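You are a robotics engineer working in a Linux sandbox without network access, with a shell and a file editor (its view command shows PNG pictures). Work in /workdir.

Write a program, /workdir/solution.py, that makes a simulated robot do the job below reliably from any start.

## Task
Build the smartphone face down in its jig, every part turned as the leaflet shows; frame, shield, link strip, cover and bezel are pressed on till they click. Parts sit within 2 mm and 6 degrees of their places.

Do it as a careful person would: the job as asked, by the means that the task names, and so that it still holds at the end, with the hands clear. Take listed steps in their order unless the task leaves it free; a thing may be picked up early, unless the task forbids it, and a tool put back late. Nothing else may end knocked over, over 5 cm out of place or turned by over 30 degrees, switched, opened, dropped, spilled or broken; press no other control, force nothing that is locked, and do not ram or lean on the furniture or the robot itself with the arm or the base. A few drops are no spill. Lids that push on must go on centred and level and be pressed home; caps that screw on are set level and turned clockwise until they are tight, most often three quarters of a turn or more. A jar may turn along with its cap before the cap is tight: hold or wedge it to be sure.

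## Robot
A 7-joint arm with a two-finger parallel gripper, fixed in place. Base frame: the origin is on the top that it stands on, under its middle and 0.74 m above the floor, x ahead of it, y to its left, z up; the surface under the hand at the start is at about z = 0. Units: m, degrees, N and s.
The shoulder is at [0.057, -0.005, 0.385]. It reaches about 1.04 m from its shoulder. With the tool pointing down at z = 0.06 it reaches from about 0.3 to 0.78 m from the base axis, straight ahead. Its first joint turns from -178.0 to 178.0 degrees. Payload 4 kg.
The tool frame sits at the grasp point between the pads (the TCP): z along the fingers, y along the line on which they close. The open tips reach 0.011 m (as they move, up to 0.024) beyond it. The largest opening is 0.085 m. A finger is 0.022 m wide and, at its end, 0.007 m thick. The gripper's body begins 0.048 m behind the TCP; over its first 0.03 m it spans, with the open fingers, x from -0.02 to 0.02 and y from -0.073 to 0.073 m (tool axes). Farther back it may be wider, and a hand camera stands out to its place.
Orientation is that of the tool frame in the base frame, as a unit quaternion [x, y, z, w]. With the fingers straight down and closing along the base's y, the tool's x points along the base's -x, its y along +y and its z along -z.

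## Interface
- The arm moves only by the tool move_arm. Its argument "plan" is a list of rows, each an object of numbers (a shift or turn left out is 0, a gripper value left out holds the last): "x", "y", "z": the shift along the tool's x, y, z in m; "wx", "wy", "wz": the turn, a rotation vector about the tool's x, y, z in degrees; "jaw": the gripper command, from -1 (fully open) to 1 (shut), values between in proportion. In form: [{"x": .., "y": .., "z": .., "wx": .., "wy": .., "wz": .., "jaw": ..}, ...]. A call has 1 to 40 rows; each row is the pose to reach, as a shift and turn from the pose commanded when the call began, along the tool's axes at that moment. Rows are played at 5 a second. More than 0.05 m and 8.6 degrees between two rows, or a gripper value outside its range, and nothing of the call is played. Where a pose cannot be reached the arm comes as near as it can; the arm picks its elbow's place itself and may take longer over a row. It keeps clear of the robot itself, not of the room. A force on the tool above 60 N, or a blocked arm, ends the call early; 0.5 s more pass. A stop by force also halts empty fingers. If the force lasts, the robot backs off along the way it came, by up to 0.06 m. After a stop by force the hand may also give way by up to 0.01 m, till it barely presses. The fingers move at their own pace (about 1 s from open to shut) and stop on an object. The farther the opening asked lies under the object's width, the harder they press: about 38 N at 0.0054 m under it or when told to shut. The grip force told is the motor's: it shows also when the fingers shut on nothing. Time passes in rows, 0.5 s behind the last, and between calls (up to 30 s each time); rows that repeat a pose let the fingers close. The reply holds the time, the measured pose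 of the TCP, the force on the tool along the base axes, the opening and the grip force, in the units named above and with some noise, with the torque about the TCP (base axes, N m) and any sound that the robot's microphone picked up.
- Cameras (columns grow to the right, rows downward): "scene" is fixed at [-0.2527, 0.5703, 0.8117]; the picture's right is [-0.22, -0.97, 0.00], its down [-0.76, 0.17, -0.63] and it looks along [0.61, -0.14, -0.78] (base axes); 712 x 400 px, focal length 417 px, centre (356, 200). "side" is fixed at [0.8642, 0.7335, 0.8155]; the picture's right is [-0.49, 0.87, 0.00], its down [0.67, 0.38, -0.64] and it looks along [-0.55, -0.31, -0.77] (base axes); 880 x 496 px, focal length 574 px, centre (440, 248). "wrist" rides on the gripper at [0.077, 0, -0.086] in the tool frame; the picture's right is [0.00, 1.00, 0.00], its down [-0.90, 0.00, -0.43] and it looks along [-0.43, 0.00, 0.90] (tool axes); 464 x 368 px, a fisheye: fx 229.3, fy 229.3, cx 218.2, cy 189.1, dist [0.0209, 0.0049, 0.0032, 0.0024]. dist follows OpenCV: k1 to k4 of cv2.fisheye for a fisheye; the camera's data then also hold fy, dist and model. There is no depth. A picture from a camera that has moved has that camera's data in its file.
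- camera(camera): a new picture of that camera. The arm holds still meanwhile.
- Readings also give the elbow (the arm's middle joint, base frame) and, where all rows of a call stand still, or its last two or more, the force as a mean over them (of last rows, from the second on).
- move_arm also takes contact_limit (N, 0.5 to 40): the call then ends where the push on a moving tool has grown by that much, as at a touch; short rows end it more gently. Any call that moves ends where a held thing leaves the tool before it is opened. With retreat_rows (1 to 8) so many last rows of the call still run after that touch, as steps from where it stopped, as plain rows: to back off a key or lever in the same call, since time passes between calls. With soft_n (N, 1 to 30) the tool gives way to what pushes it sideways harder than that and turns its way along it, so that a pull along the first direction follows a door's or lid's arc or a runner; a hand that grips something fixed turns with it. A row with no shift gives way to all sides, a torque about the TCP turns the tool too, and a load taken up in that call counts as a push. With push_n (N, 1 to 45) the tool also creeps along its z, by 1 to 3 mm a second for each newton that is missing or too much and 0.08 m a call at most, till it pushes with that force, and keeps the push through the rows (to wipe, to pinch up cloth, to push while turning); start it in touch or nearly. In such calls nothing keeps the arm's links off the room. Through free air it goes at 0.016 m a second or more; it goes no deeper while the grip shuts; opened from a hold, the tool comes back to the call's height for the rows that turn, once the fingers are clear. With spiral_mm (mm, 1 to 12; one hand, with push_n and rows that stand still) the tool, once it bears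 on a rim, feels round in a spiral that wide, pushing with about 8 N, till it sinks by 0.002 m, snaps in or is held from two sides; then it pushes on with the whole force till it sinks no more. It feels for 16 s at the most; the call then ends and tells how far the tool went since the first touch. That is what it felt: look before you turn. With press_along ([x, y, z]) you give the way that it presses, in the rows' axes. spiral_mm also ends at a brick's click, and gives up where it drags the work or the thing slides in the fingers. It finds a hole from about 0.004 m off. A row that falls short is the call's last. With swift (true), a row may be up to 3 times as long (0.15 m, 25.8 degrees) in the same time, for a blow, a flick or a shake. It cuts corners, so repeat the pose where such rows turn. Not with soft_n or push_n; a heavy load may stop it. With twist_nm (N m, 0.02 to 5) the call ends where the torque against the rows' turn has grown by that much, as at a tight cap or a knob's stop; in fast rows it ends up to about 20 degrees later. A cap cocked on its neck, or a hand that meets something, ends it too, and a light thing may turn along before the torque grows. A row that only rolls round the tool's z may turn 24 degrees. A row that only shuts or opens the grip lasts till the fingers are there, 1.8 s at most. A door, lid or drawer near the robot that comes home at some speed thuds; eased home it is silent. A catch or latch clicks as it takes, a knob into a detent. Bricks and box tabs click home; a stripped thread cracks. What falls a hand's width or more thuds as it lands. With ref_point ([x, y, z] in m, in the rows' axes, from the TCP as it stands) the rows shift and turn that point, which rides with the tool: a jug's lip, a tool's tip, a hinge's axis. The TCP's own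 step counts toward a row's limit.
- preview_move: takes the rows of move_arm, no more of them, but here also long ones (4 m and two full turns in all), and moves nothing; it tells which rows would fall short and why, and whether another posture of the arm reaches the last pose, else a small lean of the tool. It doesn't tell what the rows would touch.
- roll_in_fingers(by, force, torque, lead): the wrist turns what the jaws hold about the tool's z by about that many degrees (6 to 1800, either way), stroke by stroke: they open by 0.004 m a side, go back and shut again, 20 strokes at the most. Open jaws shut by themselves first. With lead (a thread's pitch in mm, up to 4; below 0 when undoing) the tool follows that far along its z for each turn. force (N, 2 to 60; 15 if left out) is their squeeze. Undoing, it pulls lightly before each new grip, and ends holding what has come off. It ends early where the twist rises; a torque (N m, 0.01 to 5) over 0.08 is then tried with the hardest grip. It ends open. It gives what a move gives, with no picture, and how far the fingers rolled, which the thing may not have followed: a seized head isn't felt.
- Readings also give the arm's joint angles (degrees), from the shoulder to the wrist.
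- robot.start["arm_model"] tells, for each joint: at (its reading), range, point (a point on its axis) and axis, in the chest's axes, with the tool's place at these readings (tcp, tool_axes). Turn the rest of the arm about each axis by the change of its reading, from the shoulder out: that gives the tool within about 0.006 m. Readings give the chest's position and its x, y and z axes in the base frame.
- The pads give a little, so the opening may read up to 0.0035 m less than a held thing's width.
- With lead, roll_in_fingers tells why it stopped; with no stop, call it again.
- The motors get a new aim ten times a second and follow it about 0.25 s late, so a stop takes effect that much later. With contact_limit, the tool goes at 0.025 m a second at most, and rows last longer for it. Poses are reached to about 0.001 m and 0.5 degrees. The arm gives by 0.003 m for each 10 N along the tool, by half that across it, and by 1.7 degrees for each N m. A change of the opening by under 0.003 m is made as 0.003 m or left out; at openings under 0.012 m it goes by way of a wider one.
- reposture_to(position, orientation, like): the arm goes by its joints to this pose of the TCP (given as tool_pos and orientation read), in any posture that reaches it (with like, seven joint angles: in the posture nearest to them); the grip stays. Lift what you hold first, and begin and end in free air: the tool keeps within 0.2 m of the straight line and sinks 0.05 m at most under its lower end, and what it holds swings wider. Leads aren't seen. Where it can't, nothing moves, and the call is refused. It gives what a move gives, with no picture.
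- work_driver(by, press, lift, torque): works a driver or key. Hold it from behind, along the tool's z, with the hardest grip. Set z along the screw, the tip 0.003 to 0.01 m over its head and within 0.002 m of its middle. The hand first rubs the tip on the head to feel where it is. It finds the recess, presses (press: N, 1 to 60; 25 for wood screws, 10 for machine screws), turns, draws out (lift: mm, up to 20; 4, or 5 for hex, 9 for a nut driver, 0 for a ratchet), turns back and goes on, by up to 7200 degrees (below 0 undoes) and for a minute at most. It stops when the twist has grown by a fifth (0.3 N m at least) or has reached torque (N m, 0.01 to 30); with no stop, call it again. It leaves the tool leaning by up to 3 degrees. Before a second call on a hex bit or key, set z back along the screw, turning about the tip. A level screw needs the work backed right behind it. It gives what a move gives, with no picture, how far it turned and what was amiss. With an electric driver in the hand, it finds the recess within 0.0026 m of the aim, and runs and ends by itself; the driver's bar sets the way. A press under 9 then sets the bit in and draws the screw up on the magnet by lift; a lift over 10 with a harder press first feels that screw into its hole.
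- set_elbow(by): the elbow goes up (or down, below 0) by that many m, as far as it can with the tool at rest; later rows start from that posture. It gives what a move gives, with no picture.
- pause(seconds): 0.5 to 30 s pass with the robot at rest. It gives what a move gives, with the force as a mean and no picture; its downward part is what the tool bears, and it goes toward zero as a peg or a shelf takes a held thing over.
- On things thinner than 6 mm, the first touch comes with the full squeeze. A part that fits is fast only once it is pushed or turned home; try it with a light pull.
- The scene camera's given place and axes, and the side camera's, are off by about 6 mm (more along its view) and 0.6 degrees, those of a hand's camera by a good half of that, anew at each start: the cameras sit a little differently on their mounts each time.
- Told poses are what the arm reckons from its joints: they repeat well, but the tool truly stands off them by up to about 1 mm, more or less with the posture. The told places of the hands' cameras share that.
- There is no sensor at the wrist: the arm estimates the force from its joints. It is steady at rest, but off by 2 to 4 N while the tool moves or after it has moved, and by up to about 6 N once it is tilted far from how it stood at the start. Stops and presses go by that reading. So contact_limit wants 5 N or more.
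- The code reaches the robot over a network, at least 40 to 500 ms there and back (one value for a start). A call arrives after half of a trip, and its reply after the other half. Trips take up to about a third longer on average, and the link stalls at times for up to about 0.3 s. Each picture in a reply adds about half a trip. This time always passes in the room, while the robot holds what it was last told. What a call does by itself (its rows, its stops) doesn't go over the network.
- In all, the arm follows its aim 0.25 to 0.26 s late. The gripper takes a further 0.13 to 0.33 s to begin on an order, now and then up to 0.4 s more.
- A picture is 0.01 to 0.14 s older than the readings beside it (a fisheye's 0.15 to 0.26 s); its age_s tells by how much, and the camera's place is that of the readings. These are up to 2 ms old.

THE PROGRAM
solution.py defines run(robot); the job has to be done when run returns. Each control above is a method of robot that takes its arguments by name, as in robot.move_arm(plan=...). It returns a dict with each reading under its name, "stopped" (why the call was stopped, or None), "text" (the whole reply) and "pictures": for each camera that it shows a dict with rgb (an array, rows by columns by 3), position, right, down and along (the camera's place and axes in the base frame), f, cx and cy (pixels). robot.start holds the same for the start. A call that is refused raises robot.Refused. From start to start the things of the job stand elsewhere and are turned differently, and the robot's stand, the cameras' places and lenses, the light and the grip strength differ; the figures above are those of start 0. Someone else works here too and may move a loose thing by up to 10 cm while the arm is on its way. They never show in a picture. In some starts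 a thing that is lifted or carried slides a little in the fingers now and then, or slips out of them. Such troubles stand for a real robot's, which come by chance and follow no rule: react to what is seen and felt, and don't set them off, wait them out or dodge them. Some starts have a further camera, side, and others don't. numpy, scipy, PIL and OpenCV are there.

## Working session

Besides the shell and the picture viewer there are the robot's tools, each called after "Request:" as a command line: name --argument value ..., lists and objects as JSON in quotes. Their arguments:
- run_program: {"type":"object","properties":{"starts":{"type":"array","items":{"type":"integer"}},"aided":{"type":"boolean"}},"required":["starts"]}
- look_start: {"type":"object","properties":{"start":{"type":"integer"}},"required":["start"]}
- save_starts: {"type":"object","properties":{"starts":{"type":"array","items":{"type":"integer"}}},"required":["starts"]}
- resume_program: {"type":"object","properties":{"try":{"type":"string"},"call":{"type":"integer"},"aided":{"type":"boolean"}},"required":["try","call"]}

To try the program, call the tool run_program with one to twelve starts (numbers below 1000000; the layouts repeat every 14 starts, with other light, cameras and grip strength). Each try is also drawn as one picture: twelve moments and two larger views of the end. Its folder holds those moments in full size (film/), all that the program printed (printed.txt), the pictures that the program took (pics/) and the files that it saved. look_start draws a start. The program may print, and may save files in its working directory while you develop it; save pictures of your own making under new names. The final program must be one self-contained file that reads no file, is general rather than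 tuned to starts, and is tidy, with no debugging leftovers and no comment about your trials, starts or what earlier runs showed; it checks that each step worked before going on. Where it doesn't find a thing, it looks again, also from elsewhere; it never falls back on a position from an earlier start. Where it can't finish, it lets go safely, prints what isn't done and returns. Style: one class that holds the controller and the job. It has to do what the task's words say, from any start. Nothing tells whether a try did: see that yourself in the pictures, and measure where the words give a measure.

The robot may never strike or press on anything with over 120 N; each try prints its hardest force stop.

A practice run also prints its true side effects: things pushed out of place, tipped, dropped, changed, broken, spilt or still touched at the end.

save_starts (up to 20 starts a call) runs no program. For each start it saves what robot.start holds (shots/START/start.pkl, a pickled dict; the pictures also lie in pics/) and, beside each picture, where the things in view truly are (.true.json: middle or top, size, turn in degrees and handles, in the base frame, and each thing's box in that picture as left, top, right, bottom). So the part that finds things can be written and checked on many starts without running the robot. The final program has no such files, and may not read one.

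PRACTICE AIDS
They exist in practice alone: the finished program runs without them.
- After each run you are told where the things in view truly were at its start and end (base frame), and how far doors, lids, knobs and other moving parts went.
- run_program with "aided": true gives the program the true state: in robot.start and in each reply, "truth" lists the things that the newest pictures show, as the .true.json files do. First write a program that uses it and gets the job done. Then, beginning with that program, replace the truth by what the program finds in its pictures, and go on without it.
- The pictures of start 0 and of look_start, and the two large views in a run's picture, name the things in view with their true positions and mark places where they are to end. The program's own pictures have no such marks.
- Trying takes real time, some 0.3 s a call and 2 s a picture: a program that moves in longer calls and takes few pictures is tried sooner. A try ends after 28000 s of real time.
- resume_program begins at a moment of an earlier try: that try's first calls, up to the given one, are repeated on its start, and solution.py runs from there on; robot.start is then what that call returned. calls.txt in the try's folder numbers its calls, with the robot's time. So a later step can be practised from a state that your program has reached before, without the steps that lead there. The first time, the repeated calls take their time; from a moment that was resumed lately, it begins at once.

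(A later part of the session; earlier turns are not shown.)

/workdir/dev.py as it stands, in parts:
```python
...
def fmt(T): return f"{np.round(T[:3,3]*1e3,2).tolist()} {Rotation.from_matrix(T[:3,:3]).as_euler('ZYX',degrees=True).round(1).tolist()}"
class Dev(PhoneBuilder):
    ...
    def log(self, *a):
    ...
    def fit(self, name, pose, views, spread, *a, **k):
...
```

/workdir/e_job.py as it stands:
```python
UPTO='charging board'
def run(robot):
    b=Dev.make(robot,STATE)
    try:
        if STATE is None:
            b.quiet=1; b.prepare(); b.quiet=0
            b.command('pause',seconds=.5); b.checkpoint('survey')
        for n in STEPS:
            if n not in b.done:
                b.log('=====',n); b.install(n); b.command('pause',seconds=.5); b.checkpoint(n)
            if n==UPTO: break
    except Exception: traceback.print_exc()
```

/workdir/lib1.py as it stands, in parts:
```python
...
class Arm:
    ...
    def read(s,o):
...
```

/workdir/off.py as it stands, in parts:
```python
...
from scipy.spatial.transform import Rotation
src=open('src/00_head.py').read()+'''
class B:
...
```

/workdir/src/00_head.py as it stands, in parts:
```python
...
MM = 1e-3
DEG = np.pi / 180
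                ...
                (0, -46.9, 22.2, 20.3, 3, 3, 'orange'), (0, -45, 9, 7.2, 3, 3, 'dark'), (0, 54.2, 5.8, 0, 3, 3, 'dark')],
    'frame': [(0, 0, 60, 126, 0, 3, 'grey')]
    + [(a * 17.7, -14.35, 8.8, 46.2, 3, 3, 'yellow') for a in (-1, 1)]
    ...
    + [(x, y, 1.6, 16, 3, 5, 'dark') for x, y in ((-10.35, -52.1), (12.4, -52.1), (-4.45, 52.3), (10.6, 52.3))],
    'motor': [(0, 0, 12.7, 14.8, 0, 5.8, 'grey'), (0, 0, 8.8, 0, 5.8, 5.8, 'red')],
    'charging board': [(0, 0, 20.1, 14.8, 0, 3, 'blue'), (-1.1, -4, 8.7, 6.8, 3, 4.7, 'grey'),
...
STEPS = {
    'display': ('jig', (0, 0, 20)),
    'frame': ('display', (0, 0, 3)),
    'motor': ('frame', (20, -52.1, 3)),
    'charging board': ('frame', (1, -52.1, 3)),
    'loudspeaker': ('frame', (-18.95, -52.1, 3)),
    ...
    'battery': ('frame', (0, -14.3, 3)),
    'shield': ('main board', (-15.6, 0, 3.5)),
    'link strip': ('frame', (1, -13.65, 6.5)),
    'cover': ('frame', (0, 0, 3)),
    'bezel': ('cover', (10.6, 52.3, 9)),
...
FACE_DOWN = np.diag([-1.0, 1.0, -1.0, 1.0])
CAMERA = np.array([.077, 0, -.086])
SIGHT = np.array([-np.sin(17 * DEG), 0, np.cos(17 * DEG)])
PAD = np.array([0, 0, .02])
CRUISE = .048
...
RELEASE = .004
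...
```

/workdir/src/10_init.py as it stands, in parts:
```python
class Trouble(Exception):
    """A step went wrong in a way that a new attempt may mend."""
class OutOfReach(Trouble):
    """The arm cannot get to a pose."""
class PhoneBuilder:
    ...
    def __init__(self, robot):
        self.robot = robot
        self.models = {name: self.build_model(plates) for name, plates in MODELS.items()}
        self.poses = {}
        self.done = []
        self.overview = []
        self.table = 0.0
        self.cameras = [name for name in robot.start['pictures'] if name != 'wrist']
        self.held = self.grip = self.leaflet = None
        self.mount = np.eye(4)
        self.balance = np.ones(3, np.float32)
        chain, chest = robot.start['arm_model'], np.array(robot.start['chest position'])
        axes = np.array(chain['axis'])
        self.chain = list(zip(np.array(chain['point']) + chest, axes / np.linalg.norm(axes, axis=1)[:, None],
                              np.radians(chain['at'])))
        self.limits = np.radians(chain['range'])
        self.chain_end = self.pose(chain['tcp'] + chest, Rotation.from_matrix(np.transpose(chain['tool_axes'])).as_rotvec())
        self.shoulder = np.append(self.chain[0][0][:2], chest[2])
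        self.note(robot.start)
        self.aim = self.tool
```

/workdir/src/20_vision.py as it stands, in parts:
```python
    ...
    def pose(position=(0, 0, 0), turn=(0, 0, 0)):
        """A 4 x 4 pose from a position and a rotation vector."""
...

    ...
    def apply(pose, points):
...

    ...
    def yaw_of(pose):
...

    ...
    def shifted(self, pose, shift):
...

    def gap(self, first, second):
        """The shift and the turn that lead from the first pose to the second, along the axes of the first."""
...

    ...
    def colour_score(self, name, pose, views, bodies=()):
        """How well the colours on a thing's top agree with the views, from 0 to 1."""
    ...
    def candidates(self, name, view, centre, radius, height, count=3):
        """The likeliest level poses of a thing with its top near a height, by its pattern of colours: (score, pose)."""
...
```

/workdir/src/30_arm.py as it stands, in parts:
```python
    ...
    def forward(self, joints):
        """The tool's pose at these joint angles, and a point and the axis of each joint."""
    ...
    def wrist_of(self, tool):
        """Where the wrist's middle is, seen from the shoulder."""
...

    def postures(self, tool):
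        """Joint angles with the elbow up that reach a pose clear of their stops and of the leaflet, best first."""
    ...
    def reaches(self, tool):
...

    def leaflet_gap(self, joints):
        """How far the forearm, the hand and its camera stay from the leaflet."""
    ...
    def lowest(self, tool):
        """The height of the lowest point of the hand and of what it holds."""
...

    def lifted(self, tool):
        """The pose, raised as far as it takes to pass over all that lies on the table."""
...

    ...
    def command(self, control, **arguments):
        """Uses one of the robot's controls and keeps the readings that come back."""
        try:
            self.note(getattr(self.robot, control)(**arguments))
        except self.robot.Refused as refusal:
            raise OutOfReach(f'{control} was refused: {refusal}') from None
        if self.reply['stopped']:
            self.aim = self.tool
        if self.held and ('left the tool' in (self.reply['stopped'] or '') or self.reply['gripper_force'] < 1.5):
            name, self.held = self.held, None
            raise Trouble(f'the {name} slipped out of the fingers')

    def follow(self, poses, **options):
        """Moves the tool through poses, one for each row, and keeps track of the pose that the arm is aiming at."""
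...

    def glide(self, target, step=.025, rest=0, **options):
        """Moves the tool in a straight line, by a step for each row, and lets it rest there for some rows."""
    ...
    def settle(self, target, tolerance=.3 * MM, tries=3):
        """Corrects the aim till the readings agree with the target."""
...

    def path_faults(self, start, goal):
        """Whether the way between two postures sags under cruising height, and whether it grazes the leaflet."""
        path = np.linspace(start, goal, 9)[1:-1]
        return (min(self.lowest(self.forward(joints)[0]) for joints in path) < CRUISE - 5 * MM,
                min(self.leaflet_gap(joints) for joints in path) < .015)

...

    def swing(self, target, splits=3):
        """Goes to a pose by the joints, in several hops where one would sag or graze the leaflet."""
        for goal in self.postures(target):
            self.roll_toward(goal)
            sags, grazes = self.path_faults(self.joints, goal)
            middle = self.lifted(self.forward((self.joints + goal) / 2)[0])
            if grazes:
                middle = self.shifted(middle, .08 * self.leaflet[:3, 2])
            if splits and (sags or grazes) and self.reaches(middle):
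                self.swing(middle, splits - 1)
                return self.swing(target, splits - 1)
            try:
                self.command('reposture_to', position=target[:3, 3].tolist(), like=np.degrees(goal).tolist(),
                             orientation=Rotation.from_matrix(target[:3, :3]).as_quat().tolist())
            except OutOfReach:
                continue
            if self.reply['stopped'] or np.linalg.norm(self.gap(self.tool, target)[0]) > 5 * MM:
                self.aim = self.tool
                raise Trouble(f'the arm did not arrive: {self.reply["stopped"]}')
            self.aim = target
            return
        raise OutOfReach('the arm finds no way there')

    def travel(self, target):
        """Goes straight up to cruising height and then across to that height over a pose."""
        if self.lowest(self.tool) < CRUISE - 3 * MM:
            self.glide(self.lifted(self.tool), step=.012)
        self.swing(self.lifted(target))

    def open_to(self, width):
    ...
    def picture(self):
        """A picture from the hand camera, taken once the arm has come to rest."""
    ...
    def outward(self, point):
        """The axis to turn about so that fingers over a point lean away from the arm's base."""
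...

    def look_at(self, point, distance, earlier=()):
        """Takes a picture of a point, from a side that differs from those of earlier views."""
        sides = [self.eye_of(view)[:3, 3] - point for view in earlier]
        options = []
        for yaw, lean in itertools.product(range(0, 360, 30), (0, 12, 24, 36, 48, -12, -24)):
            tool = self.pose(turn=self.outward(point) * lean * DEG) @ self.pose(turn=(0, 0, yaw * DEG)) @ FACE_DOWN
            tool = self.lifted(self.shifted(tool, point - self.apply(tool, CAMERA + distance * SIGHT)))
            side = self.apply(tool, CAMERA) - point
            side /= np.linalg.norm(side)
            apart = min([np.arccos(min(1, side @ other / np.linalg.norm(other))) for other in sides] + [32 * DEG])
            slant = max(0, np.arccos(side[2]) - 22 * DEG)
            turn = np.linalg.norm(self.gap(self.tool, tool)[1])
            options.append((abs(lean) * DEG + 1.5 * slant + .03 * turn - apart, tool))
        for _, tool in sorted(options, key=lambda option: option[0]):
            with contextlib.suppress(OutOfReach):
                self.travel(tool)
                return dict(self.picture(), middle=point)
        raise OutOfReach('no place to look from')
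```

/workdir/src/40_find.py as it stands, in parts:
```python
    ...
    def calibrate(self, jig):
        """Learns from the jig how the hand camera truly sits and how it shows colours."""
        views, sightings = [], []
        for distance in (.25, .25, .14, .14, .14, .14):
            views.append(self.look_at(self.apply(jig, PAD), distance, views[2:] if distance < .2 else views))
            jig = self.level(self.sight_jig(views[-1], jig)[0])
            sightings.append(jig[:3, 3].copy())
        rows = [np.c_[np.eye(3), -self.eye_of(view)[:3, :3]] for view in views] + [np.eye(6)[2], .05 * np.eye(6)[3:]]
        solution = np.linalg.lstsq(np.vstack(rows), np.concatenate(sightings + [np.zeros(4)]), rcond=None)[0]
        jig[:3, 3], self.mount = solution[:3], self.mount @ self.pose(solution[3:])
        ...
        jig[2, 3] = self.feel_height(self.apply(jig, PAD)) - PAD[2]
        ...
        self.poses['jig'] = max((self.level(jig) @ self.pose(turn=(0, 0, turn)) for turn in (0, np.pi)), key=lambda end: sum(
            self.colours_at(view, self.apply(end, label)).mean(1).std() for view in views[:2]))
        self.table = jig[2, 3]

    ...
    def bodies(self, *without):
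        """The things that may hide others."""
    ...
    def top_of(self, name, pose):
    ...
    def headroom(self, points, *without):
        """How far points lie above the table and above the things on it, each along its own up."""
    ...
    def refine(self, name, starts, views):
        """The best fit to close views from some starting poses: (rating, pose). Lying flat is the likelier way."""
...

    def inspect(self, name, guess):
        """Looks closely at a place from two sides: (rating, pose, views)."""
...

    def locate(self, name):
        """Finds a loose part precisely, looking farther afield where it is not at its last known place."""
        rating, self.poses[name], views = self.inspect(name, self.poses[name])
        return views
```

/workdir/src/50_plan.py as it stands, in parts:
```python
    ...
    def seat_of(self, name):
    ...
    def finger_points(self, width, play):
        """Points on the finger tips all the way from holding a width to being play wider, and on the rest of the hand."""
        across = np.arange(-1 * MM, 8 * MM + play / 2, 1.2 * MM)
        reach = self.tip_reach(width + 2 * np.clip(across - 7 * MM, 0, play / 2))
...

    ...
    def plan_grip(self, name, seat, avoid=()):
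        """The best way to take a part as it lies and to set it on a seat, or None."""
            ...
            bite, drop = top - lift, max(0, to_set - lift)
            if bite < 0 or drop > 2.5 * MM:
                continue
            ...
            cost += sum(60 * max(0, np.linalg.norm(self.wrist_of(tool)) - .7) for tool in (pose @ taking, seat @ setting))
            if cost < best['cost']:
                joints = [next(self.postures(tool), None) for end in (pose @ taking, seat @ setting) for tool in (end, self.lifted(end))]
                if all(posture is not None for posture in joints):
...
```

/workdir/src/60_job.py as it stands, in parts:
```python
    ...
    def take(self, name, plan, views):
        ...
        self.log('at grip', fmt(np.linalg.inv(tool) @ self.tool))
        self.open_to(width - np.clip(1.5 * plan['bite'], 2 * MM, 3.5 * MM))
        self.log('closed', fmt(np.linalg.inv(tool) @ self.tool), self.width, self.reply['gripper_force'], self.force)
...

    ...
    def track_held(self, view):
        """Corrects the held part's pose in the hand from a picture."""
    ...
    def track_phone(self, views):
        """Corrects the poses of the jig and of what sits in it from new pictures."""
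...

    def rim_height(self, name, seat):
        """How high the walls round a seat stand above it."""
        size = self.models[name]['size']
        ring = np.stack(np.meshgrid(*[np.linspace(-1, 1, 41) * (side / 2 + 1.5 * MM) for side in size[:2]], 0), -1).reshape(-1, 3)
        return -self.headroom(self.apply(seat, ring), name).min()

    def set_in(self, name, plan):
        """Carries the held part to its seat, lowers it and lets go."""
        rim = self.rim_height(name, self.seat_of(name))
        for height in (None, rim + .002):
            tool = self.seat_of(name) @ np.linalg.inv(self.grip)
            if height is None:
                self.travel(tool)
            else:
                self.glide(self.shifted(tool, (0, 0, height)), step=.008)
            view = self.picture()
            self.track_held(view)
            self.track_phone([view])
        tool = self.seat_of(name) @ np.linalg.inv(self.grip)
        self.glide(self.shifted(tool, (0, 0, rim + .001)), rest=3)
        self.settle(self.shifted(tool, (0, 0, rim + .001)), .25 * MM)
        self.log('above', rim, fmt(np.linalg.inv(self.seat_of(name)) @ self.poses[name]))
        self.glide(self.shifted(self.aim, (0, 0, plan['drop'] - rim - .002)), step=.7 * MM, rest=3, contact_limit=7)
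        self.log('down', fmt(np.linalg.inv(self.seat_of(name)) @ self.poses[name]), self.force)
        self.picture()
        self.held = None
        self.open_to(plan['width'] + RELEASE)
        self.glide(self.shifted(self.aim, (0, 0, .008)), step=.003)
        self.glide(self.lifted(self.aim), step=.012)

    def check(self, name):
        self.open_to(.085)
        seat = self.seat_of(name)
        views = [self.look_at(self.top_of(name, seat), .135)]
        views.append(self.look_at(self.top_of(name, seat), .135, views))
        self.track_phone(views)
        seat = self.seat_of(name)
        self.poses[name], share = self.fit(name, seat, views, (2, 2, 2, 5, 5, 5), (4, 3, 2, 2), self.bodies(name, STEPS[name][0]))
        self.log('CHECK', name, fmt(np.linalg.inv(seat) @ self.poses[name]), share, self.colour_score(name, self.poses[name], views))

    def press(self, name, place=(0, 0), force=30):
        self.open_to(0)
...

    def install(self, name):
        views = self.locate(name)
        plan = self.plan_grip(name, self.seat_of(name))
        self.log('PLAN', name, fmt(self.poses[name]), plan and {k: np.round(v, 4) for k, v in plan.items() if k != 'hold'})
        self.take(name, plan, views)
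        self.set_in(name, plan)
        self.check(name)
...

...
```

```bash
cd /workdir
python3 - <<'E'
p='src/00_head.py'; s=open(p).read()
a=s.index("    'frame': [(0, 0, 60"); b=s.index("    'motor': [")
s=s[:a]+'''    'frame': [(0, 0, 60, 126, 0, 2, 'grey')]
    + [(a * 17.7, -14.35, 8.8, 46.2, 2, 2, 'yellow') for a in (-1, 1)]
    + [(a * 27.55, 0, 1.6, 123.4, 2, 4.5, 'dark') for a in (-1, 1)]
    + [(0, y, 53.5, 1.6, 2, 4.5, 'dark') for y in (-60.9, -43.3, 14.6, 43.7, 60.9)]
    + [(x, y, 1.6, 16, 2, 4.5, 'dark') for x, y in ((-10.35, -52.1), (12.4, -52.1), (-4.45, 52.3), (10.6, 52.3))],
'''+s[b:]
a=s.index("    'motor': ('frame'"); b=s.index("    'shield': ('main")
s=s[:a]+s[a:b].replace(', 3)),',', 2)),')+s[b:]
s=s.replace("'cover': ('frame', (0, 0, 3))","'cover': ('frame', (0, 0, 2))")
open(p,'w').write(s)

p='src/30_arm.py'; s=open(p).read()
a=s.index('    def path_faults('); b=s.index('    def travel(')
s=s[:a]+'''    def swing(self, target, splits=3):
        """Goes to a pose by the joints, in several hops where one would sag or graze the leaflet."""
        for goal in self.postures(target):
            path = np.linspace(self.joints, goal, 9)[1:-1]
            sags = min(self.lowest(self.forward(joints)[0]) for joints in path) < CRUISE - 4 * MM
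            grazes = min(self.leaflet_gap(joints) for joints in path) < .015
            middle = self.lifted(self.forward(path[3])[0])
            if grazes:
                middle = self.shifted(middle, .08 * self.leaflet[:3, 2])
            if splits and (sags or grazes) and self.reaches(middle):
                self.swing(middle, splits - 1)
                return self.swing(target, splits - 1)
            try:
                self.command('reposture_to', position=target[:3, 3].tolist(), like=np.degrees(goal).tolist(),
                             orientation=Rotation.from_matrix(target[:3, :3]).as_quat().tolist())
            except OutOfReach:
                continue
            if self.reply['stopped'] or np.linalg.norm(self.gap(self.tool, target)[0]) > 5 * MM:
                self.aim = self.tool
                raise Trouble(f'the arm did not arrive: {self.reply["stopped"]}')
            self.aim = target
            return
        raise OutOfReach('the arm finds no way there')

'''+s[b:]
a=s.index('    def look_at(')
s=s[:a]+'''    def spin_of(self, tool):
        """Roughly the last joint's angle at a pose."""
        wrist = self.wrist_of(tool)
        return (self.yaw_of(tool @ FACE_DOWN) - np.arctan2(wrist[1], wrist[0])) % (2 * np.pi) - np.pi

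    def look_at(self, point, distance, side=0, spin=None):
        """Takes a picture of a point, from some degrees to one side, with the last joint near an angle."""
        spin = self.joints[6] if spin is None else spin
        sight = CAMERA + distance * self.pose(turn=(side * DEG, 0, 0))[:3, :3] @ SIGHT
        options = []
        for yaw, lean in itertools.product(range(0, 360, 10), (0, 12, 24, 36, 48, -12, -24)):
            tool = self.pose(turn=self.outward(point) * lean * DEG) @ self.pose(turn=(0, 0, yaw * DEG)) @ FACE_DOWN
            tool = self.lifted(self.shifted(tool, point - self.apply(tool, sight)))
            eye = self.apply(tool, CAMERA) - point
            slant = max(0, np.arccos(eye[2] / np.linalg.norm(eye)) - 28 * DEG)
            options.append((abs(lean) * DEG + 1.5 * slant + .2 * abs(self.spin_of(tool) - spin), tool))
        for _, tool in sorted(options, key=lambda option: option[0]):
            with contextlib.suppress(OutOfReach):
                self.travel(tool)
                return dict(self.picture(), middle=point)
        raise OutOfReach('no place to look from')
'''
s=s.replace("        if self.reply['stopped']:\n            self.aim = self.tool\n        if self.held","        self.snaps += self.reply['text'].count('snap')\n        if self.reply['stopped']:\n            self.aim = self.tool\n        if self.held")
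s=s.replace("            self.glide(self.lifted(self.tool), step=.012)\n        self.swing","            self.glide(self.lifted(self.aim), step=.012)\n        self.swing")
open(p,'w').write(s)

p='src/10_init.py'; s=open(p).read()
s=s.replace("        self.table = 0.0\n","        self.table = 0.0\n        self.snaps = 0\n")
open(p,'w').write(s)

p='src/40_find.py'; s=open(p).read()
s=s.replace('''        for distance in (.25, .25, .14, .14, .14, .14):
            views.append(self.look_at(self.apply(jig, PAD), distance, views[2:] if distance < .2 else views))
''','''        first = 2.3 if self.joints[6] > 0 else -2.3
        for distance, side, share in ((.25, 0, 1), (.14, 15, 1), (.14, -15, .33), (.25, 0, -.33), (.14, 15, -.33), (.14, -15, -1)):
            views.append(self.look_at(self.apply(jig, PAD), distance, side, first * share))
''')
s=s.replace(".mean(1).std() for view in views[:2]))",".mean(1).std() for view in views[::3]))")
a=s.index('    def inspect('); b=s.index('    def locate(')
s=s[:a]+'''    def inspect(self, name, guess, spin=None):
        """Looks closely at a place from two sides: (rating, pose, views)."""
        size = self.models[name]['size']
        point, distance = self.top_of(name, guess), .135 + .2 * max(0, size[:2].max() - .03)
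        views = [self.look_at(point, distance, side, spin) for side in (-17, 17)]
        starts = [pose for _, pose in self.candidates(name, views[0], point, .02, point[2], 1)] + [guess]
        return (*self.refine(name, starts, views), views)

'''+s[b:]
s=s.replace("        rating, self.poses[name], views = self.inspect(name, self.poses[name])\n","        plan = self.plan_grip(name, self.seat_of(name))\n        rating, self.poses[name], views = self.inspect(name, self.poses[name], plan and self.spin_of(self.poses[name] @ plan['hold']))\n        self.log('RATING', name, rating)\n")
open(p,'w').write(s)

p='src/50_plan.py'; s=open(p).read()
s=s.replace("across = np.arange(-1 * MM, 8 * MM","across = np.arange(.3 * MM, 8 * MM")
s=s.replace("if bite < 0 or drop","if bite < -.5 * MM or drop")
s=s.replace("                    if cost < best['cost']:\n                        best =","                    cost += .1 * (abs(joints[0][6] - self.joints[6]) + abs(joints[2][6] - joints[0][6]))\n                    if cost < best['cost']:\n                        best =")
open(p,'w').write(s)

p='src/60_job.py'; s=open(p).read()
s=s.replace("np.clip(1.5 * plan['bite'], 2 * MM, 3.5 * MM)","np.clip(1.5 * plan['bite'], 2.5 * MM, 3.5 * MM)")
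a=s.index("    def rim_height("); b=s.index("    def press(")
s=s[:a]+'''    def rim_height(self, name, seat):
        """How high the walls that a part's outline has to pass stand above its seat."""
        half = self.models[name]['size'][:2] / 2
        grid = np.stack(np.meshgrid(*[np.arange(-side - 2 * MM, side + 2.1 * MM, MM) for side in half], 0), -1).reshape(-1, 3)
        return -self.headroom(self.apply(seat, grid[(abs(grid[:, :2]) > half - 2.5 * MM).any(1)]), name).min()

    def rub(self, centre, radius):
        """Moves the tool once round a small level circle and back to its centre."""
        angles = np.linspace(0, 2.25 * np.pi, 10)
        self.follow([self.shifted(centre, (radius * np.cos(angle), radius * np.sin(angle), 0)) for angle in angles] + [centre] * 2)

    def set_in(self, name, plan):
        """Carries the held part to its seat, lowers it and lets go."""
        rim = self.rim_height(name, self.seat_of(name))
        for height in (None, rim + .002):
            tool = self.seat_of(name) @ np.linalg.inv(self.grip)
            if height is None:
                self.travel(tool)
            else:
                self.glide(self.shifted(tool, (0, 0, height)), step=.008)
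            view = self.picture()
            self.track_held(view)
            self.track_phone([view])
        tool = self.seat_of(name) @ np.linalg.inv(self.grip)
        floor = tool[2, 3] + plan['drop']
        self.glide(self.shifted(tool, (0, 0, rim + .001)), rest=3)
        self.settle(self.shifted(tool, (0, 0, rim + .001)), .5 * MM, 1)
        self.log('above', rim, fmt(np.linalg.inv(self.seat_of(name)) @ self.poses[name]))
        for radius in (1.1 * MM, 1.8 * MM, 2.5 * MM, None):
            self.glide(self.shifted(self.aim, (0, 0, floor - MM - self.aim[2, 3])), step=.7 * MM, rest=3, contact_limit=6)
            self.log('down', fmt(np.linalg.inv(self.seat_of(name)) @ self.poses[name]), self.force)
            if radius is None or self.tool[2, 3] < floor + min(1.3 * MM, (rim - plan['drop']) / 2):
                break
            self.rub(self.shifted(tool, (0, 0, self.tool[2, 3] - 1.2 * MM - tool[2, 3])), radius)
            self.log('rubbed', fmt(np.linalg.inv(self.seat_of(name)) @ self.poses[name]), self.force)
            self.glide(self.shifted(self.tool, (0, 0, -.5 * MM)))
        self.picture()
        self.held = None
        self.open_to(plan['width'] + RELEASE)
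        self.glide(self.shifted(self.aim, (0, 0, .008)), step=.003)
        self.glide(self.lifted(self.aim), step=.012)

    def check(self, name):
        self.open_to(.085)
        seat = self.seat_of(name)
        views = [self.look_at(self.top_of(name, seat), .135, side) for side in (-17, 17)]
        self.track_phone(views)
        seat = self.seat_of(name)
        self.poses[name], share = self.fit(name, seat, views, (2, 2, 2, 5, 5, 5), (4, 3, 2, 2), self.bodies(name, STEPS[name][0]))
        self.log('CHECK', name, fmt(np.linalg.inv(seat) @ self.poses[name]), share, self.colour_score(name, self.poses[name], views))

'''+s[b:]
open(p,'w').write(s)
E
sed -i "s/UPTO='charging board'/UPTO='bezel'/" e_job.py; python3 mk.py e_job.py
```

```text
(no output)
```

Request:
run_program --starts '[12,6,11,9]'

```text
start 12: the program ran to its end; ended at 676 s after 449 calls; force stops 0; side effects: none; picture: runs/015_start12/film.png
truly, at the start (base frame, m): display panel middle [0.629, 0.308, 0.013], turned 178.0 degrees; black loudspeaker middle [0.251, 0.324, 0.014], turned 178.0 degrees; blue charging board middle [0.197, 0.326, 0.013], turned 178.0 degrees; vibration motor middle [0.203, 0.388, 0.014], turned 178.0 degrees; green main board middle [0.244, 0.262, 0.014], turned 178.0 degrees; white earpiece middle [0.351, 0.383, 0.014], turned 178.0 degrees; gold camera middle [0.301, 0.384, 0.014], turned 178.0 degrees; silver camera middle [0.253, 0.386, 0.015], turned 178.0 degrees; flat phone battery middle [0.579, 0.466, 0.002], turned -73.0 degrees; phone frame middle [0.727, 0.363, 0.013], turned 129.0 degrees; copper shield middle [0.171, 0.264, 0.012], turned 178.0 degrees; orange link strip middle [0.134, 0.356, 0.012], turned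 178.0 degrees; teal phone cover middle [0.814, 0.299, 0.009], turned 177.0 degrees; camera bezel middle [0.322, 0.336, 0.013], turned 178.0 degrees; blue parts tray middle [0.241, 0.324, 0.007], turned 178.0 degrees; phone jig middle [0.49, 0.305, 0.013], turned 180.0 degrees
truly, at the end (base frame, m): display panel middle [0.49, 0.305, 0.022], turned 180.0 degrees; black loudspeaker middle [0.509, 0.356, 0.028], turned 180.0 degrees; blue charging board middle [0.489, 0.356, 0.028], turned 180.0 degrees; vibration motor middle [0.47, 0.357, 0.028], turned 180.0 degrees; green main board middle [0.491, 0.277, 0.03], turned 180.0 degrees; white earpiece middle [0.506, 0.253, 0.028], turned -180.0 degrees; gold camera middle [0.487, 0.253, 0.029], turned 180.0 degrees; silver camera middle [0.471, 0.253, 0.029], turned 180.0 degrees; flat phone battery middle [0.571, 0.447, 0.002], turned -91.0 degrees; phone frame middle [0.49, 0.305, 0.026], turned 180.0 degrees; copper shield middle [0.171, 0.264, 0.012], turned 178.0 degrees; orange link strip middle [0.134, 0.356, 0.012], turned 178.0 degrees; teal phone cover middle [0.814, 0.299, 0.009], turned 177.0 degrees; camera bezel middle [0.322, 0.336, 0.013], turned 178.0 degrees; phone jig middle [0.49, 0.305, 0.013], turned -180.0 degrees; blue parts tray middle [0.722, 0.304, 0.006], turned 177.0 degrees
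Traceback (most recent call last):
  File "solution.py", line 1100, in run
    b.log('=====',n); b.install(n); b.command('pause',seconds=.5); b.checkpoint(n)
                      ~~~~~~~~~^^^
  File "solution.py", line 1033, in install
    self.set_in(name, plan)
    ~~~~~~~~~~~^^^^^^^^^^^^
  File "solution.py", line 981, in set_in
    self.travel(tool)
    ~~~~~~~~~~~^^^^^^
  File "solution.py", line 603, in travel
    self.swing(self.lifted(target))
    ~~~~~~~~~~^^^^^^^^^^^^^^^^^^^^^
  File "solution.py", line 585, in swing
    self.swing(middle, splits - 1)
    ~~~~~~~~~~^^^^^^^^^^^^^^^^^^^^
  File "solution.py", line 588, in swing
    self.command('reposture_to', position=target[:3, 3].tolist(), like=np.degrees(goal).tolist(),
    ~~~~~~~~~~~~^^^^^^^^^^^^^^^^^^^^^^^^^^^^^^^^^^^^^^^^^^^^^^^^^^^^^^^^^^^^^^^^^^^^^^^^^^^^^^^^^
  File "solution.py", line 1059, in command
    try: super().command(control, **k)
         ~~~~~~~~~~~~~~~^^^^^^^^^^^^^^
  File "solution.py", line 550, in command
    raise Trouble(f'the {name} slipped out of the fingers')
<run_path>.Trouble: the battery slipped out of the fingers

start 6: the program ran to its end; ended at 1044 s after 711 calls; force stops 0; side effects: none; picture: runs/015_start6/film.png
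truly, at the start (base frame, m): display panel middle [0.451, 0.46, 0.008], turned 61.0 degrees; black loudspeaker middle [0.151, 0.326, 0.014], turned 178.0 degrees; blue charging board middle [0.097, 0.327, 0.013], turned 178.0 degrees; vibration motor middle [0.103, 0.389, 0.014], turned 178.0 degrees; green main board middle [0.144, 0.264, 0.014], turned 178.0 degrees; white earpiece middle [0.251, 0.385, 0.014], turned 178.0 degrees; gold camera middle [0.201, 0.386, 0.014], turned 178.0 degrees; silver camera middle [0.153, 0.388, 0.015], turned 178.0 degrees; flat phone battery middle [0.347, 0.451, 0.002], turned 58.0 degrees; phone frame middle [0.599, 0.303, 0.013], turned 90.0 degrees; copper shield middle [0.203, 0.269, 0.009], turned 140.0 degrees; orange link strip middle [0.034, 0.357, 0.012], turned 178.0 degrees; teal phone cover middle [0.726, 0.336, 0.009], turned -178.0 degrees; camera bezel middle [0.221, 0.337, 0.013], turned 178.0 degrees; smartphone leaflet middle [0.391, 0.018, 0.133], turned 166.0 degrees; phone jig middle [0.39, 0.305, 0.013], turned 180.0 degrees
truly, at the end (base frame, m): display panel middle [0.39, 0.305, 0.022], turned 180.0 degrees; black loudspeaker middle [0.409, 0.357, 0.028], turned -180.0 degrees; blue charging board middle [0.389, 0.357, 0.028], turned -180.0 degrees; vibration motor middle [0.371, 0.357, 0.028], turned 180.0 degrees; green main board middle [0.391, 0.277, 0.029], turned 180.0 degrees; white earpiece middle [0.407, 0.254, 0.028], turned -180.0 degrees; gold camera middle [0.388, 0.254, 0.029], turned -180.0 degrees; silver camera middle [0.372, 0.254, 0.029], turned 180.0 degrees; flat phone battery middle [0.391, 0.319, 0.028], turned -180.0 degrees; phone frame middle [0.39, 0.305, 0.025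], turned -180.0 degrees; copper shield middle [0.406, 0.277, 0.032], turned 178.0 degrees; orange link strip middle [0.39, 0.319, 0.032], turned 179.0 degrees; teal phone cover middle [0.39, 0.305, 0.031], turned -180.0 degrees; camera bezel middle [0.38, 0.253, 0.037], turned 180.0 degrees; phone jig middle [0.39, 0.305, 0.013], turned -180.0 degrees; blue parts tray middle [0.634, 0.332, 0.006], turned -178.0 degrees

start 11: the program ran to its end; ended at 118 s after 68 calls; force stops 0; side effects: none; picture: runs/015_start11/film.png
truly, at the start (base frame, m): display panel middle [0.556, -0.193, 0.013], turned -11.0 degrees; black loudspeaker middle [0.336, 0.137, 0.014], turned 131.0 degrees; blue charging board middle [0.301, 0.177, 0.013], turned 131.0 degrees; vibration motor middle [0.35, 0.215, 0.014], turned 131.0 degrees; green main board middle [0.286, 0.1, 0.014], turned 131.0 degrees; white earpiece middle [0.447, 0.103, 0.014], turned 131.0 degrees; gold camera middle [0.414, 0.141, 0.014], turned 131.0 degrees; silver camera middle [0.383, 0.177, 0.015], turned 131.0 degrees; flat phone battery middle [0.596, -0.094, 0.013], turned 124.0 degrees; phone frame middle [0.723, -0.198, 0.015], turned -45.0 degrees; copper shield middle [0.392, 0.123, 0.009], turned 34.0 degrees; orange link strip middle [0.28, 0.244, 0.012], turned 131.0 degrees; teal phone cover middle [0.782, -0.229, 0.009], turned 148.0 degrees; camera bezel middle [0.4, 0.1, 0.013], turned 128.0 degrees; phone jig middle [0.491, -0.06, 0.013], turned 135.0 degrees; blue parts tray middle [0.329, 0.144, 0.007], turned 131.0 degrees
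truly, at the end (base frame, m): display panel middle [0.549, -0.179, 0.013], turned 0.0 degrees; black loudspeaker middle [0.336, 0.137, 0.014], turned 131.0 degrees; blue charging board middle [0.301, 0.177, 0.013], turned 131.0 degrees; vibration motor middle [0.35, 0.215, 0.014], turned 131.0 degrees; green main board middle [0.286, 0.1, 0.014], turned 131.0 degrees; white earpiece middle [0.447, 0.103, 0.014], turned 131.0 degrees; gold camera middle [0.414, 0.141, 0.014], turned 131.0 degrees; silver camera middle [0.383, 0.177, 0.015], turned 131.0 degrees; flat phone battery middle [0.596, -0.094, 0.013], turned 124.0 degrees; phone frame middle [0.723, -0.198, 0.015], turned -45.0 degrees; copper shield middle [0.392, 0.123, 0.009], turned 34.0 degrees; orange link strip middle [0.28, 0.244, 0.012], turned 131.0 degrees; teal phone cover middle [0.782, -0.229, 0.009], turned 148.0 degrees; camera bezel middle [0.4, 0.1, 0.013], turned 128.0 degrees; phone jig middle [0.491, -0.06, 0.013], turned 135.0 degrees; blue parts tray middle [0.704, -0.18, 0.006], turned 148.0 degrees
Traceback (most recent call last):
  File "solution.py", line 1100, in run
    b.log('=====',n); b.install(n); b.command('pause',seconds=.5); b.checkpoint(n)
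                      ~~~~~~~~~^^^
  File "solution.py", line 1033, in install
    self.set_in(name, plan)
    ~~~~~~~~~~~^^^^^^^^^^^^
  File "solution.py", line 981, in set_in
    self.travel(tool)
    ~~~~~~~~~~~^^^^^^
  File "solution.py", line 603, in travel
    self.swing(self.lifted(target))
    ~~~~~~~~~~^^^^^^^^^^^^^^^^^^^^^
  File "solution.py", line 585, in swing
    self.swing(middle, splits - 1)
    ~~~~~~~~~~^^^^^^^^^^^^^^^^^^^^
  File "solution.py", line 588, in swing
    self.command('reposture_to', position=target[:3, 3].tolist(), like=np.degrees(goal).tolist(),
    ~~~~~~~~~~~~^^^^^^^^^^^^^^^^^^^^^^^^^^^^^^^^^^^^^^^^^^^^^^^^^^^^^^^^^^^^^^^^^^^^^^^^^^^^^^^^^
  File "solution.py", line 1059, in command
    try: super().command(control, **k)
         ~~~~~~~~~~~~~~~^^^^^^^^^^^^^^
  File "solution.py", line 550, in command
    raise Trouble(f'the {name} slipped out of the fingers')
<run_path>.Trouble: the display slipped out of the fingers

start 9: the program ran to its end; ended at 1086 s after 695 calls; force stops 0; side effects: none; picture: runs/015_start9/film.png
truly, at the start (base frame, m): display panel middle [0.756, -0.29, 0.013], turned 27.0 degrees; black loudspeaker middle [0.272, 0.117, 0.014], turned 135.0 degrees; blue charging board middle [0.234, 0.155, 0.013], turned 135.0 degrees; vibration motor middle [0.281, 0.196, 0.014], turned 135.0 degrees; green main board middle [0.225, 0.076, 0.014], turned 135.0 degrees; white earpiece middle [0.385, 0.091, 0.014], turned 135.0 degrees; gold camera middle [0.35, 0.127, 0.014], turned 135.0 degrees; silver camera middle [0.316, 0.161, 0.015], turned 135.0 degrees; flat phone battery middle [0.445, 0.138, 0.002], turned 139.0 degrees; phone frame middle [0.553, -0.247, 0.013], turned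 -122.0 degrees; copper shield middle [0.286, 0.046, 0.01], turned 119.0 degrees; orange link strip middle [0.209, 0.22, 0.012], turned 135.0 degrees; teal phone cover middle [0.696, -0.283, 0.009], turned 140.0 degrees; camera bezel middle [0.332, 0.077, 0.013], turned 135.0 degrees; phone jig middle [0.421, -0.06, 0.013], turned 135.0 degrees; blue parts tray middle [0.625, -0.224, 0.006], turned 140.0 degrees
truly, at the end (base frame, m): display panel middle [0.421, -0.06, 0.022], turned 135.0 degrees; black loudspeaker middle [0.47, -0.037, 0.028], turned 135.0 degrees; blue charging board middle [0.457, -0.023, 0.028], turned 135.0 degrees; vibration motor middle [0.443, -0.01, 0.028], turned 135.0 degrees; green main board middle [0.4, -0.081, 0.029], turned 135.0 degrees; white earpiece middle [0.395, -0.108, 0.028], turned 135.0 degrees; gold camera middle [0.382, -0.095, 0.029], turned 135.0 degrees; silver camera middle [0.371, -0.083, 0.029], turned 135.0 degrees; flat phone battery middle [0.431, -0.05, 0.028], turned 135.0 degrees; phone frame middle [0.421, -0.06, 0.025], turned 135.0 degrees; copper shield middle [0.411, -0.092, 0.032], turned 136.0 degrees; orange link strip middle [0.43, -0.05, 0.032], turned 134.0 degrees; teal phone cover middle [0.421, -0.06, 0.031], turned 135.0 degrees; camera bezel middle [0.376, -0.089, 0.037], turned 135.0 degrees; phone jig middle [0.421, -0.06, 0.013], turned 135.0 degrees; smartphone leaflet middle [0.272, -0.27, 0.133], turned 127.0 degrees
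```

```bash
cd /workdir; cat > lg.sh <<'E'
#!/bin/bash
# lg.sh run start [pattern] : short log
d=$(ls -d runs/$(printf %03d $1)_start$2); grep -v '  fit \|   grip \|the force on the tool changed by as much as was asked; the commanded pose now lies on the row.s line, as far along as the tool got \["' $d/log.txt | sed 's/np.float64//g; s/np.int64//g; s/array//g; s/  */ /g; s/stopped in row \([0-9]*\): the force on the tool changed[^[]*/row\1 /' | cut -c1-${W:-190}; tail -${T:-3} $d/printed.txt
E
chmod +x lg.sh; ./lg.sh 15 12
```

```text
[45 t75.1] refused reposture_to was refused: it found no way there; nothing moved [0.050647305971403815, 0.3452064261405129, 0.18226594697968165] [ 91. 26. 0. 123. -0. 31. -51.]
[51 t101.8] ===== display
[57 t111.8] RATING display 0.6959167248458906
[57 t111.8] PLAN display [628.74, 308.38, 10.81] [177.7, 0.0, -0.0] {'cost': (0.0104), 'width': (0.06), 'bite': (0.003), 'drop': (0), 'way': ([270. , 0. , 0. , 0. , -2.3])}
[63 t120.6] at grip [0.01, 0.06, -0.11] [-0.2, 0.2, 0.0]
[64 t122.0] closed [-0.09, 0.06, -0.31] [-0.2, 0.2, 0.0] 0.0598 11.5 [-0.01 0.18 0.64]
[74 t135.0] above 0.006000000000000002 [0.62, 0.5, 7.09] [0.2, 0.2, -0.0]
[75 t138.7] down [-0.19, 0.04, -0.8] [0.0, -0.1, 0.1] [-1.28 1.56 1.34]
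[87 t151.6] CHECK display [0.24, 0.2, -0.49] [-0.0, 0.1, -0.3] 0.7559164431275159 0.8657796699747339
[88 t153.3] ===== frame
[95 t165.4] RATING frame 0.7900866298768838
[95 t165.4] PLAN frame [726.71, 363.57, 9.98] [128.9, -0.0, -0.0] {'cost': (2.5282), 'width': (0.06), 'bite': (0.002), 'drop': (0), 'way': ([270. , 34.02 , -20. , 0. , -2.1381])}
[102 t179.0] at grip [-0.05, -0.18, -0.4] [0.1, 0.1, -0.2]
[103 t180.3] closed [-0.19, -0.24, -0.57] [0.1, 0.1, -0.2] 0.0598 9.3 [-1.52 -0.48 1.6 ]
[113 t195.9] above 0.003914133487875521 [-0.25, -0.27, 4.6] [0.1, 0.2, 0.1]
[114 t199.1] down [-0.06, -0.58, 1.15] [0.1, 0.2, 0.0] [2.2 0.74 5.72]
[126 t214.4] CHECK frame [-0.04, 0.04, 1.42] [0.3, 0.8, 0.6] 0.6961430144412368 0.8877362333421113
[131 t230.8] ! move_arm row34 ['heard: snap', "stopped in row 34: the force on the tool changed by as much as was asked; the commanded pose now lies on the row's line, as far along as the to
[131 t230.8] pressed frame [0.52, -0.42, 0.42] [-0.2, 0.0, -0.0] [-1.3 0.7 3.6]
[139 t239.7] CHECK frame [0.16, 0.11, 0.33] [-0.0, 0.2, -0.3] 0.7885984099884054 0.8921083152058299
[140 t241.4] ===== motor
[146 t249.0] RATING motor 0.8527014016784265
[146 t249.0] PLAN motor [203.03, 387.62, 11.24] [178.3, 0.0, 0.0] {'cost': (1.0595), 'width': (0.0148), 'bite': (0.0012), 'drop': (0.0002), 'way': ([0. , 0. , 0. , 0. , 2.3])}
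[154 t260.9] at grip [0.21, 0.16, 0.55] [-0.1, -0.1, -0.0]
[155 t262.2] closed [0.21, 0.16, 0.45] [-0.1, -0.1, -0.0] 0.0156 10.9 [ 0.23 -0.47 1.84]
[164 t273.7] above 0.0025000000000000005 [0.14, -0.05, 3.31] [0.1, 0.0, 0.3]
[165 t276.4] down [-0.35, -0.07, 0.81] [0.1, 0.0, 0.4] [-1.37 0.7 5.17]
[177 t289.4] CHECK motor [-0.13, -0.17, 0.08] [0.1, 0.1, 0.0] 0.8669939890373598 0.8293675437612611
[178 t291.1] ===== charging board
[184 t299.1] RATING charging board 0.36498025494428493
[184 t299.1] PLAN charging board [196.79, 325.87, 10.86] [178.2, 0.0, -0.0] {'cost': (2.2618), 'width': (0.0148), 'bite': (0.0012), 'drop': (0.0014), 'way': ([0. , 0. , 0. , 0. , 1.1])}
[191 t310.3] at grip [-0.01, 0.1, -0.26] [-0.0, -0.0, 0.1]
[192 t311.6] closed [0.08, -0.0, -0.26] [-0.0, -0.0, 0.1] 0.0153 11.5 [-1.67 -0.1 1.48]
[202 t324.4] above 0.002500000000000013 [0.19, -0.09, 3.9] [-0.2, -0.2, -0.2]
[203 t326.8] down [-0.35, -0.06, 1.3] [-0.2, -0.1, -0.2] [-1.37 0.4 3.82]
[215 t340.1] CHECK charging board [-0.41, 0.2, -0.02] [0.0, 1.8, 2.1] 0.7206905034548511 0.4327249221174267
[216 t341.9] ===== loudspeaker
[222 t348.7] RATING loudspeaker 0.8086742492802009
[222 t348.7] PLAN loudspeaker [250.8, 323.96, 10.63] [178.5, 0.0, -0.0] {'cost': (1.1459), 'width': (0.0148), 'bite': (0.0012), 'drop': (0.0003), 'way': ([0. , 0. , 0. , 0. , 2.2])}
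[229 t359.0] at grip [-0.0, -0.14, -0.07] [-0.0, 0.2, 0.1]
[230 t360.2] closed [-0.0, -0.14, -0.07] [-0.0, 0.2, 0.1] 0.0153 11.0 [-2.74 -1.08 2.15]
[240 t372.8] above 0.002500000000000027 [-0.34, 0.25, 3.33] [0.2, 0.3, 0.1]
[241 t375.3] down [-0.34, -0.32, 0.92] [0.2, 0.3, 0.1] [-0.97 -1.19 4.21]
[253 t388.2] CHECK loudspeaker [0.1, 0.08, 0.25] [0.1, -1.4, 0.4] 0.7831385484147937 0.915686269562047
[254 t390.0] ===== silver camera
[260 t397.4] RATING silver camera 0.9105209522520195
[260 t397.4] PLAN silver camera [252.42, 385.92, 10.56] [178.3, 0.0, 0.0] {'cost': (1.4675), 'width': (0.0146), 'bite': (0.0012), 'drop': (0.0006), 'way': ([0. , 0. , 0. , 0. , 1.9])}
[267 t408.3] at grip [-0.13, -0.04, -0.03] [-0.2, -0.1, 0.2]
[268 t409.6] closed [-0.13, -0.14, -0.13] [-0.2, -0.1, 0.2] 0.015 7.0 [-0.68 1.26 -0.09]
[278 t422.8] above 0.002499999999999991 [0.22, -0.23, 2.9] [-0.2, 0.1, -0.4]
[279 t425.2] down [-0.48, -0.21, 1.8] [-0.2, 0.1, -0.4] [-2.06 -0.21 6.51]
[280 t428.3] rubbed [-0.68, -0.11, 1.9] [0.0, 0.1, -0.1] [-0.8 -0.5 5. ]
[282 t431.2] down [-0.62, -0.11, 1.8] [0.1, 0.0, -0.1] [-1.81 0. 6.68]
[283 t434.4] rubbed [-0.52, -0.11, 1.9] [0.0, 0.0, -0.1] [-1.1 0.6 5.1]
[285 t437.2] down [-0.32, -0.16, 1.7] [0.0, 0.0, -0.2] [-1.45 0.5 6.63]
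[286 t440.4] rubbed [-0.12, -0.11, 1.8] [0.0, 0.0, -0.1] [-0.1 -0.4 4.9]
[288 t443.3] down [-0.02, -0.06, 1.7] [0.0, 0.0, -0.2] [-0.41 -0.24 6.39]
[300 t456.9] CHECK silver camera [0.09, 0.06, 0.67] [0.3, -0.1, 1.9] 0.8860435783540104 0.8753568873354116
[301 t458.6] ===== gold camera
[307 t466.5] RATING gold camera 0.4146406376994058
[307 t466.5] PLAN gold camera [300.53, 384.35, 10.03] [177.9, 0.0, -0.0] {'cost': (1.6553), 'width': (0.0146), 'bite': (0.0012), 'drop': (0.0008), 'way': ([0. , 0. , 0. , 0. , 1.7])}
[314 t477.4] at grip [-0.11, -0.07, -0.01] [-0.3, -0.0, -0.0]
[315 t478.7] closed [-0.11, -0.17, -0.01] [0.0, -0.0, 0.1] 0.0143 9.3 [0.5 0.83 0.54]
[325 t491.7] above 0.0024999999999999988 [-0.23, -0.93, 4.81] [0.1, -0.1, -0.0]
[326 t493.8] down [-0.53, -0.82, 4.11] [0.1, -0.1, -0.0] [-4. 0.25 9.16]
[327 t496.9] rubbed [-1.48, -0.52, 4.51] [0.1, 0.1, -0.0] [-2.7 -1. 4.6]
[329 t500.2] down [-2.03, -0.86, 4.41] [0.1, -0.1, 0.1] [-2.4 0.3 0. ]
[330 t503.4] rubbed [0.02, -0.33, 4.92] [0.1, 0.1, -0.0] [-1.5 0.7 3.6]
[332 t506.5] down [-0.03, -0.68, 5.12] [0.1, -0.1, 0.1] [-2.1 0. 2.5]
[333 t509.6] rubbed [-1.38, -0.82, 4.91] [0.1, 0.1, -0.0] [-1.9 0.3 4.6]
[335 t512.5] down [-1.43, -1.07, 5.11] [0.1, -0.1, 0.1] [-2.7 0.4 2.5]
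[347 t525.3] CHECK gold camera [0.32, -0.21, -0.17] [0.0, -1.7, -0.8] 0.6607051992744877 0.5754062806688724
[348 t527.0] ===== earpiece
[354 t534.1] RATING earpiece 0.9544898874127743
[354 t534.1] PLAN earpiece [350.59, 382.76, 10.25] [178.3, -0.0, -0.0] {'cost': (0.8474), 'width': (0.0147), 'bite': (0.0012), 'drop': (0.0), 'way': ([0. , 0. , 0. , 0. , 2.5])}
[361 t544.6] at grip [0.1, -0.02, -0.21] [-0.3, -0.1, -0.0]
[362 t546.0] closed [0.1, -0.12, -0.31] [-0.3, -0.1, -0.0] 0.015 6.9 [ 0.6 0.03 -0.33]
[372 t558.9] above 0.0025000000000000066 [-0.78, -0.05, 2.94] [0.1, -0.3, -0.1]
[373 t561.6] down [-1.09, -0.28, 0.93] [0.1, -0.0, -0.2] [-1.43 -0.76 5.49]
[385 t574.0] CHECK earpiece [-0.51, -0.95, 1.96] [-0.1, -0.8, -3.6] 0.9425180344637506 0.8931653169913735
[386 t575.8] ===== main board
[393 t591.1] RATING main board 0.7999997549876651
[393 t591.1] PLAN main board [243.65, 262.0, 10.93] [178.2, 0.0, 0.0] {'cost': (5.9966), 'width': (0.0523), 'bite': (0.0012), 'drop': (0.0024), 'way': ([ 90. , 0. , -40. , 0. , 0.5381])}
[403 t611.3] at grip [-0.46, 0.17, -0.01] [-0.1, 0.2, -0.2]
[404 t612.6] closed [-0.44, 0.17, -0.15] [-0.1, 0.2, -0.2] 0.0524 6.1 [-2.52 1.44 1.2 ]
[415 t626.6] above 0.008562930190019276 [0.04, 0.32, 8.87] [-0.4, -0.1, 0.0]
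[416 t630.4] down [-0.36, -0.22, 2.06] [-0.4, -0.1, 0.0] [-3.98 0.44 2.31]
[429 t646.2] CHECK main board [-0.15, -2.12, 1.95] [-0.6, -0.2, -4.7] 0.7976033096279277 0.8265985588803048
[430 t647.9] ===== battery
[436 t656.8] RATING battery 0.9107948311192082
[436 t656.8] PLAN battery [577.32, 466.78, -0.99] [-72.9, 0.0, -0.0] {'cost': (1.9842), 'width': (0.0521), 'bite': (0.0012), 'drop': (0.001), 'way': ([270. , 0. , 0. , 0. , 1.5])}
[444 t669.4] at grip [0.8, 0.31, -0.12] [-0.2, 0.0, 0.1]
[445 t670.7] closed [0.93, 0.25, -0.32] [0.3, 0.0, 0.1] 0.0524 7.7 [-1.74 0.28 -0.57]
  File "solution.py", line 550, in command
    raise Trouble(f'the {name} slipped out of the fingers')
<run_path>.Trouble: the battery slipped out of the fingers
```

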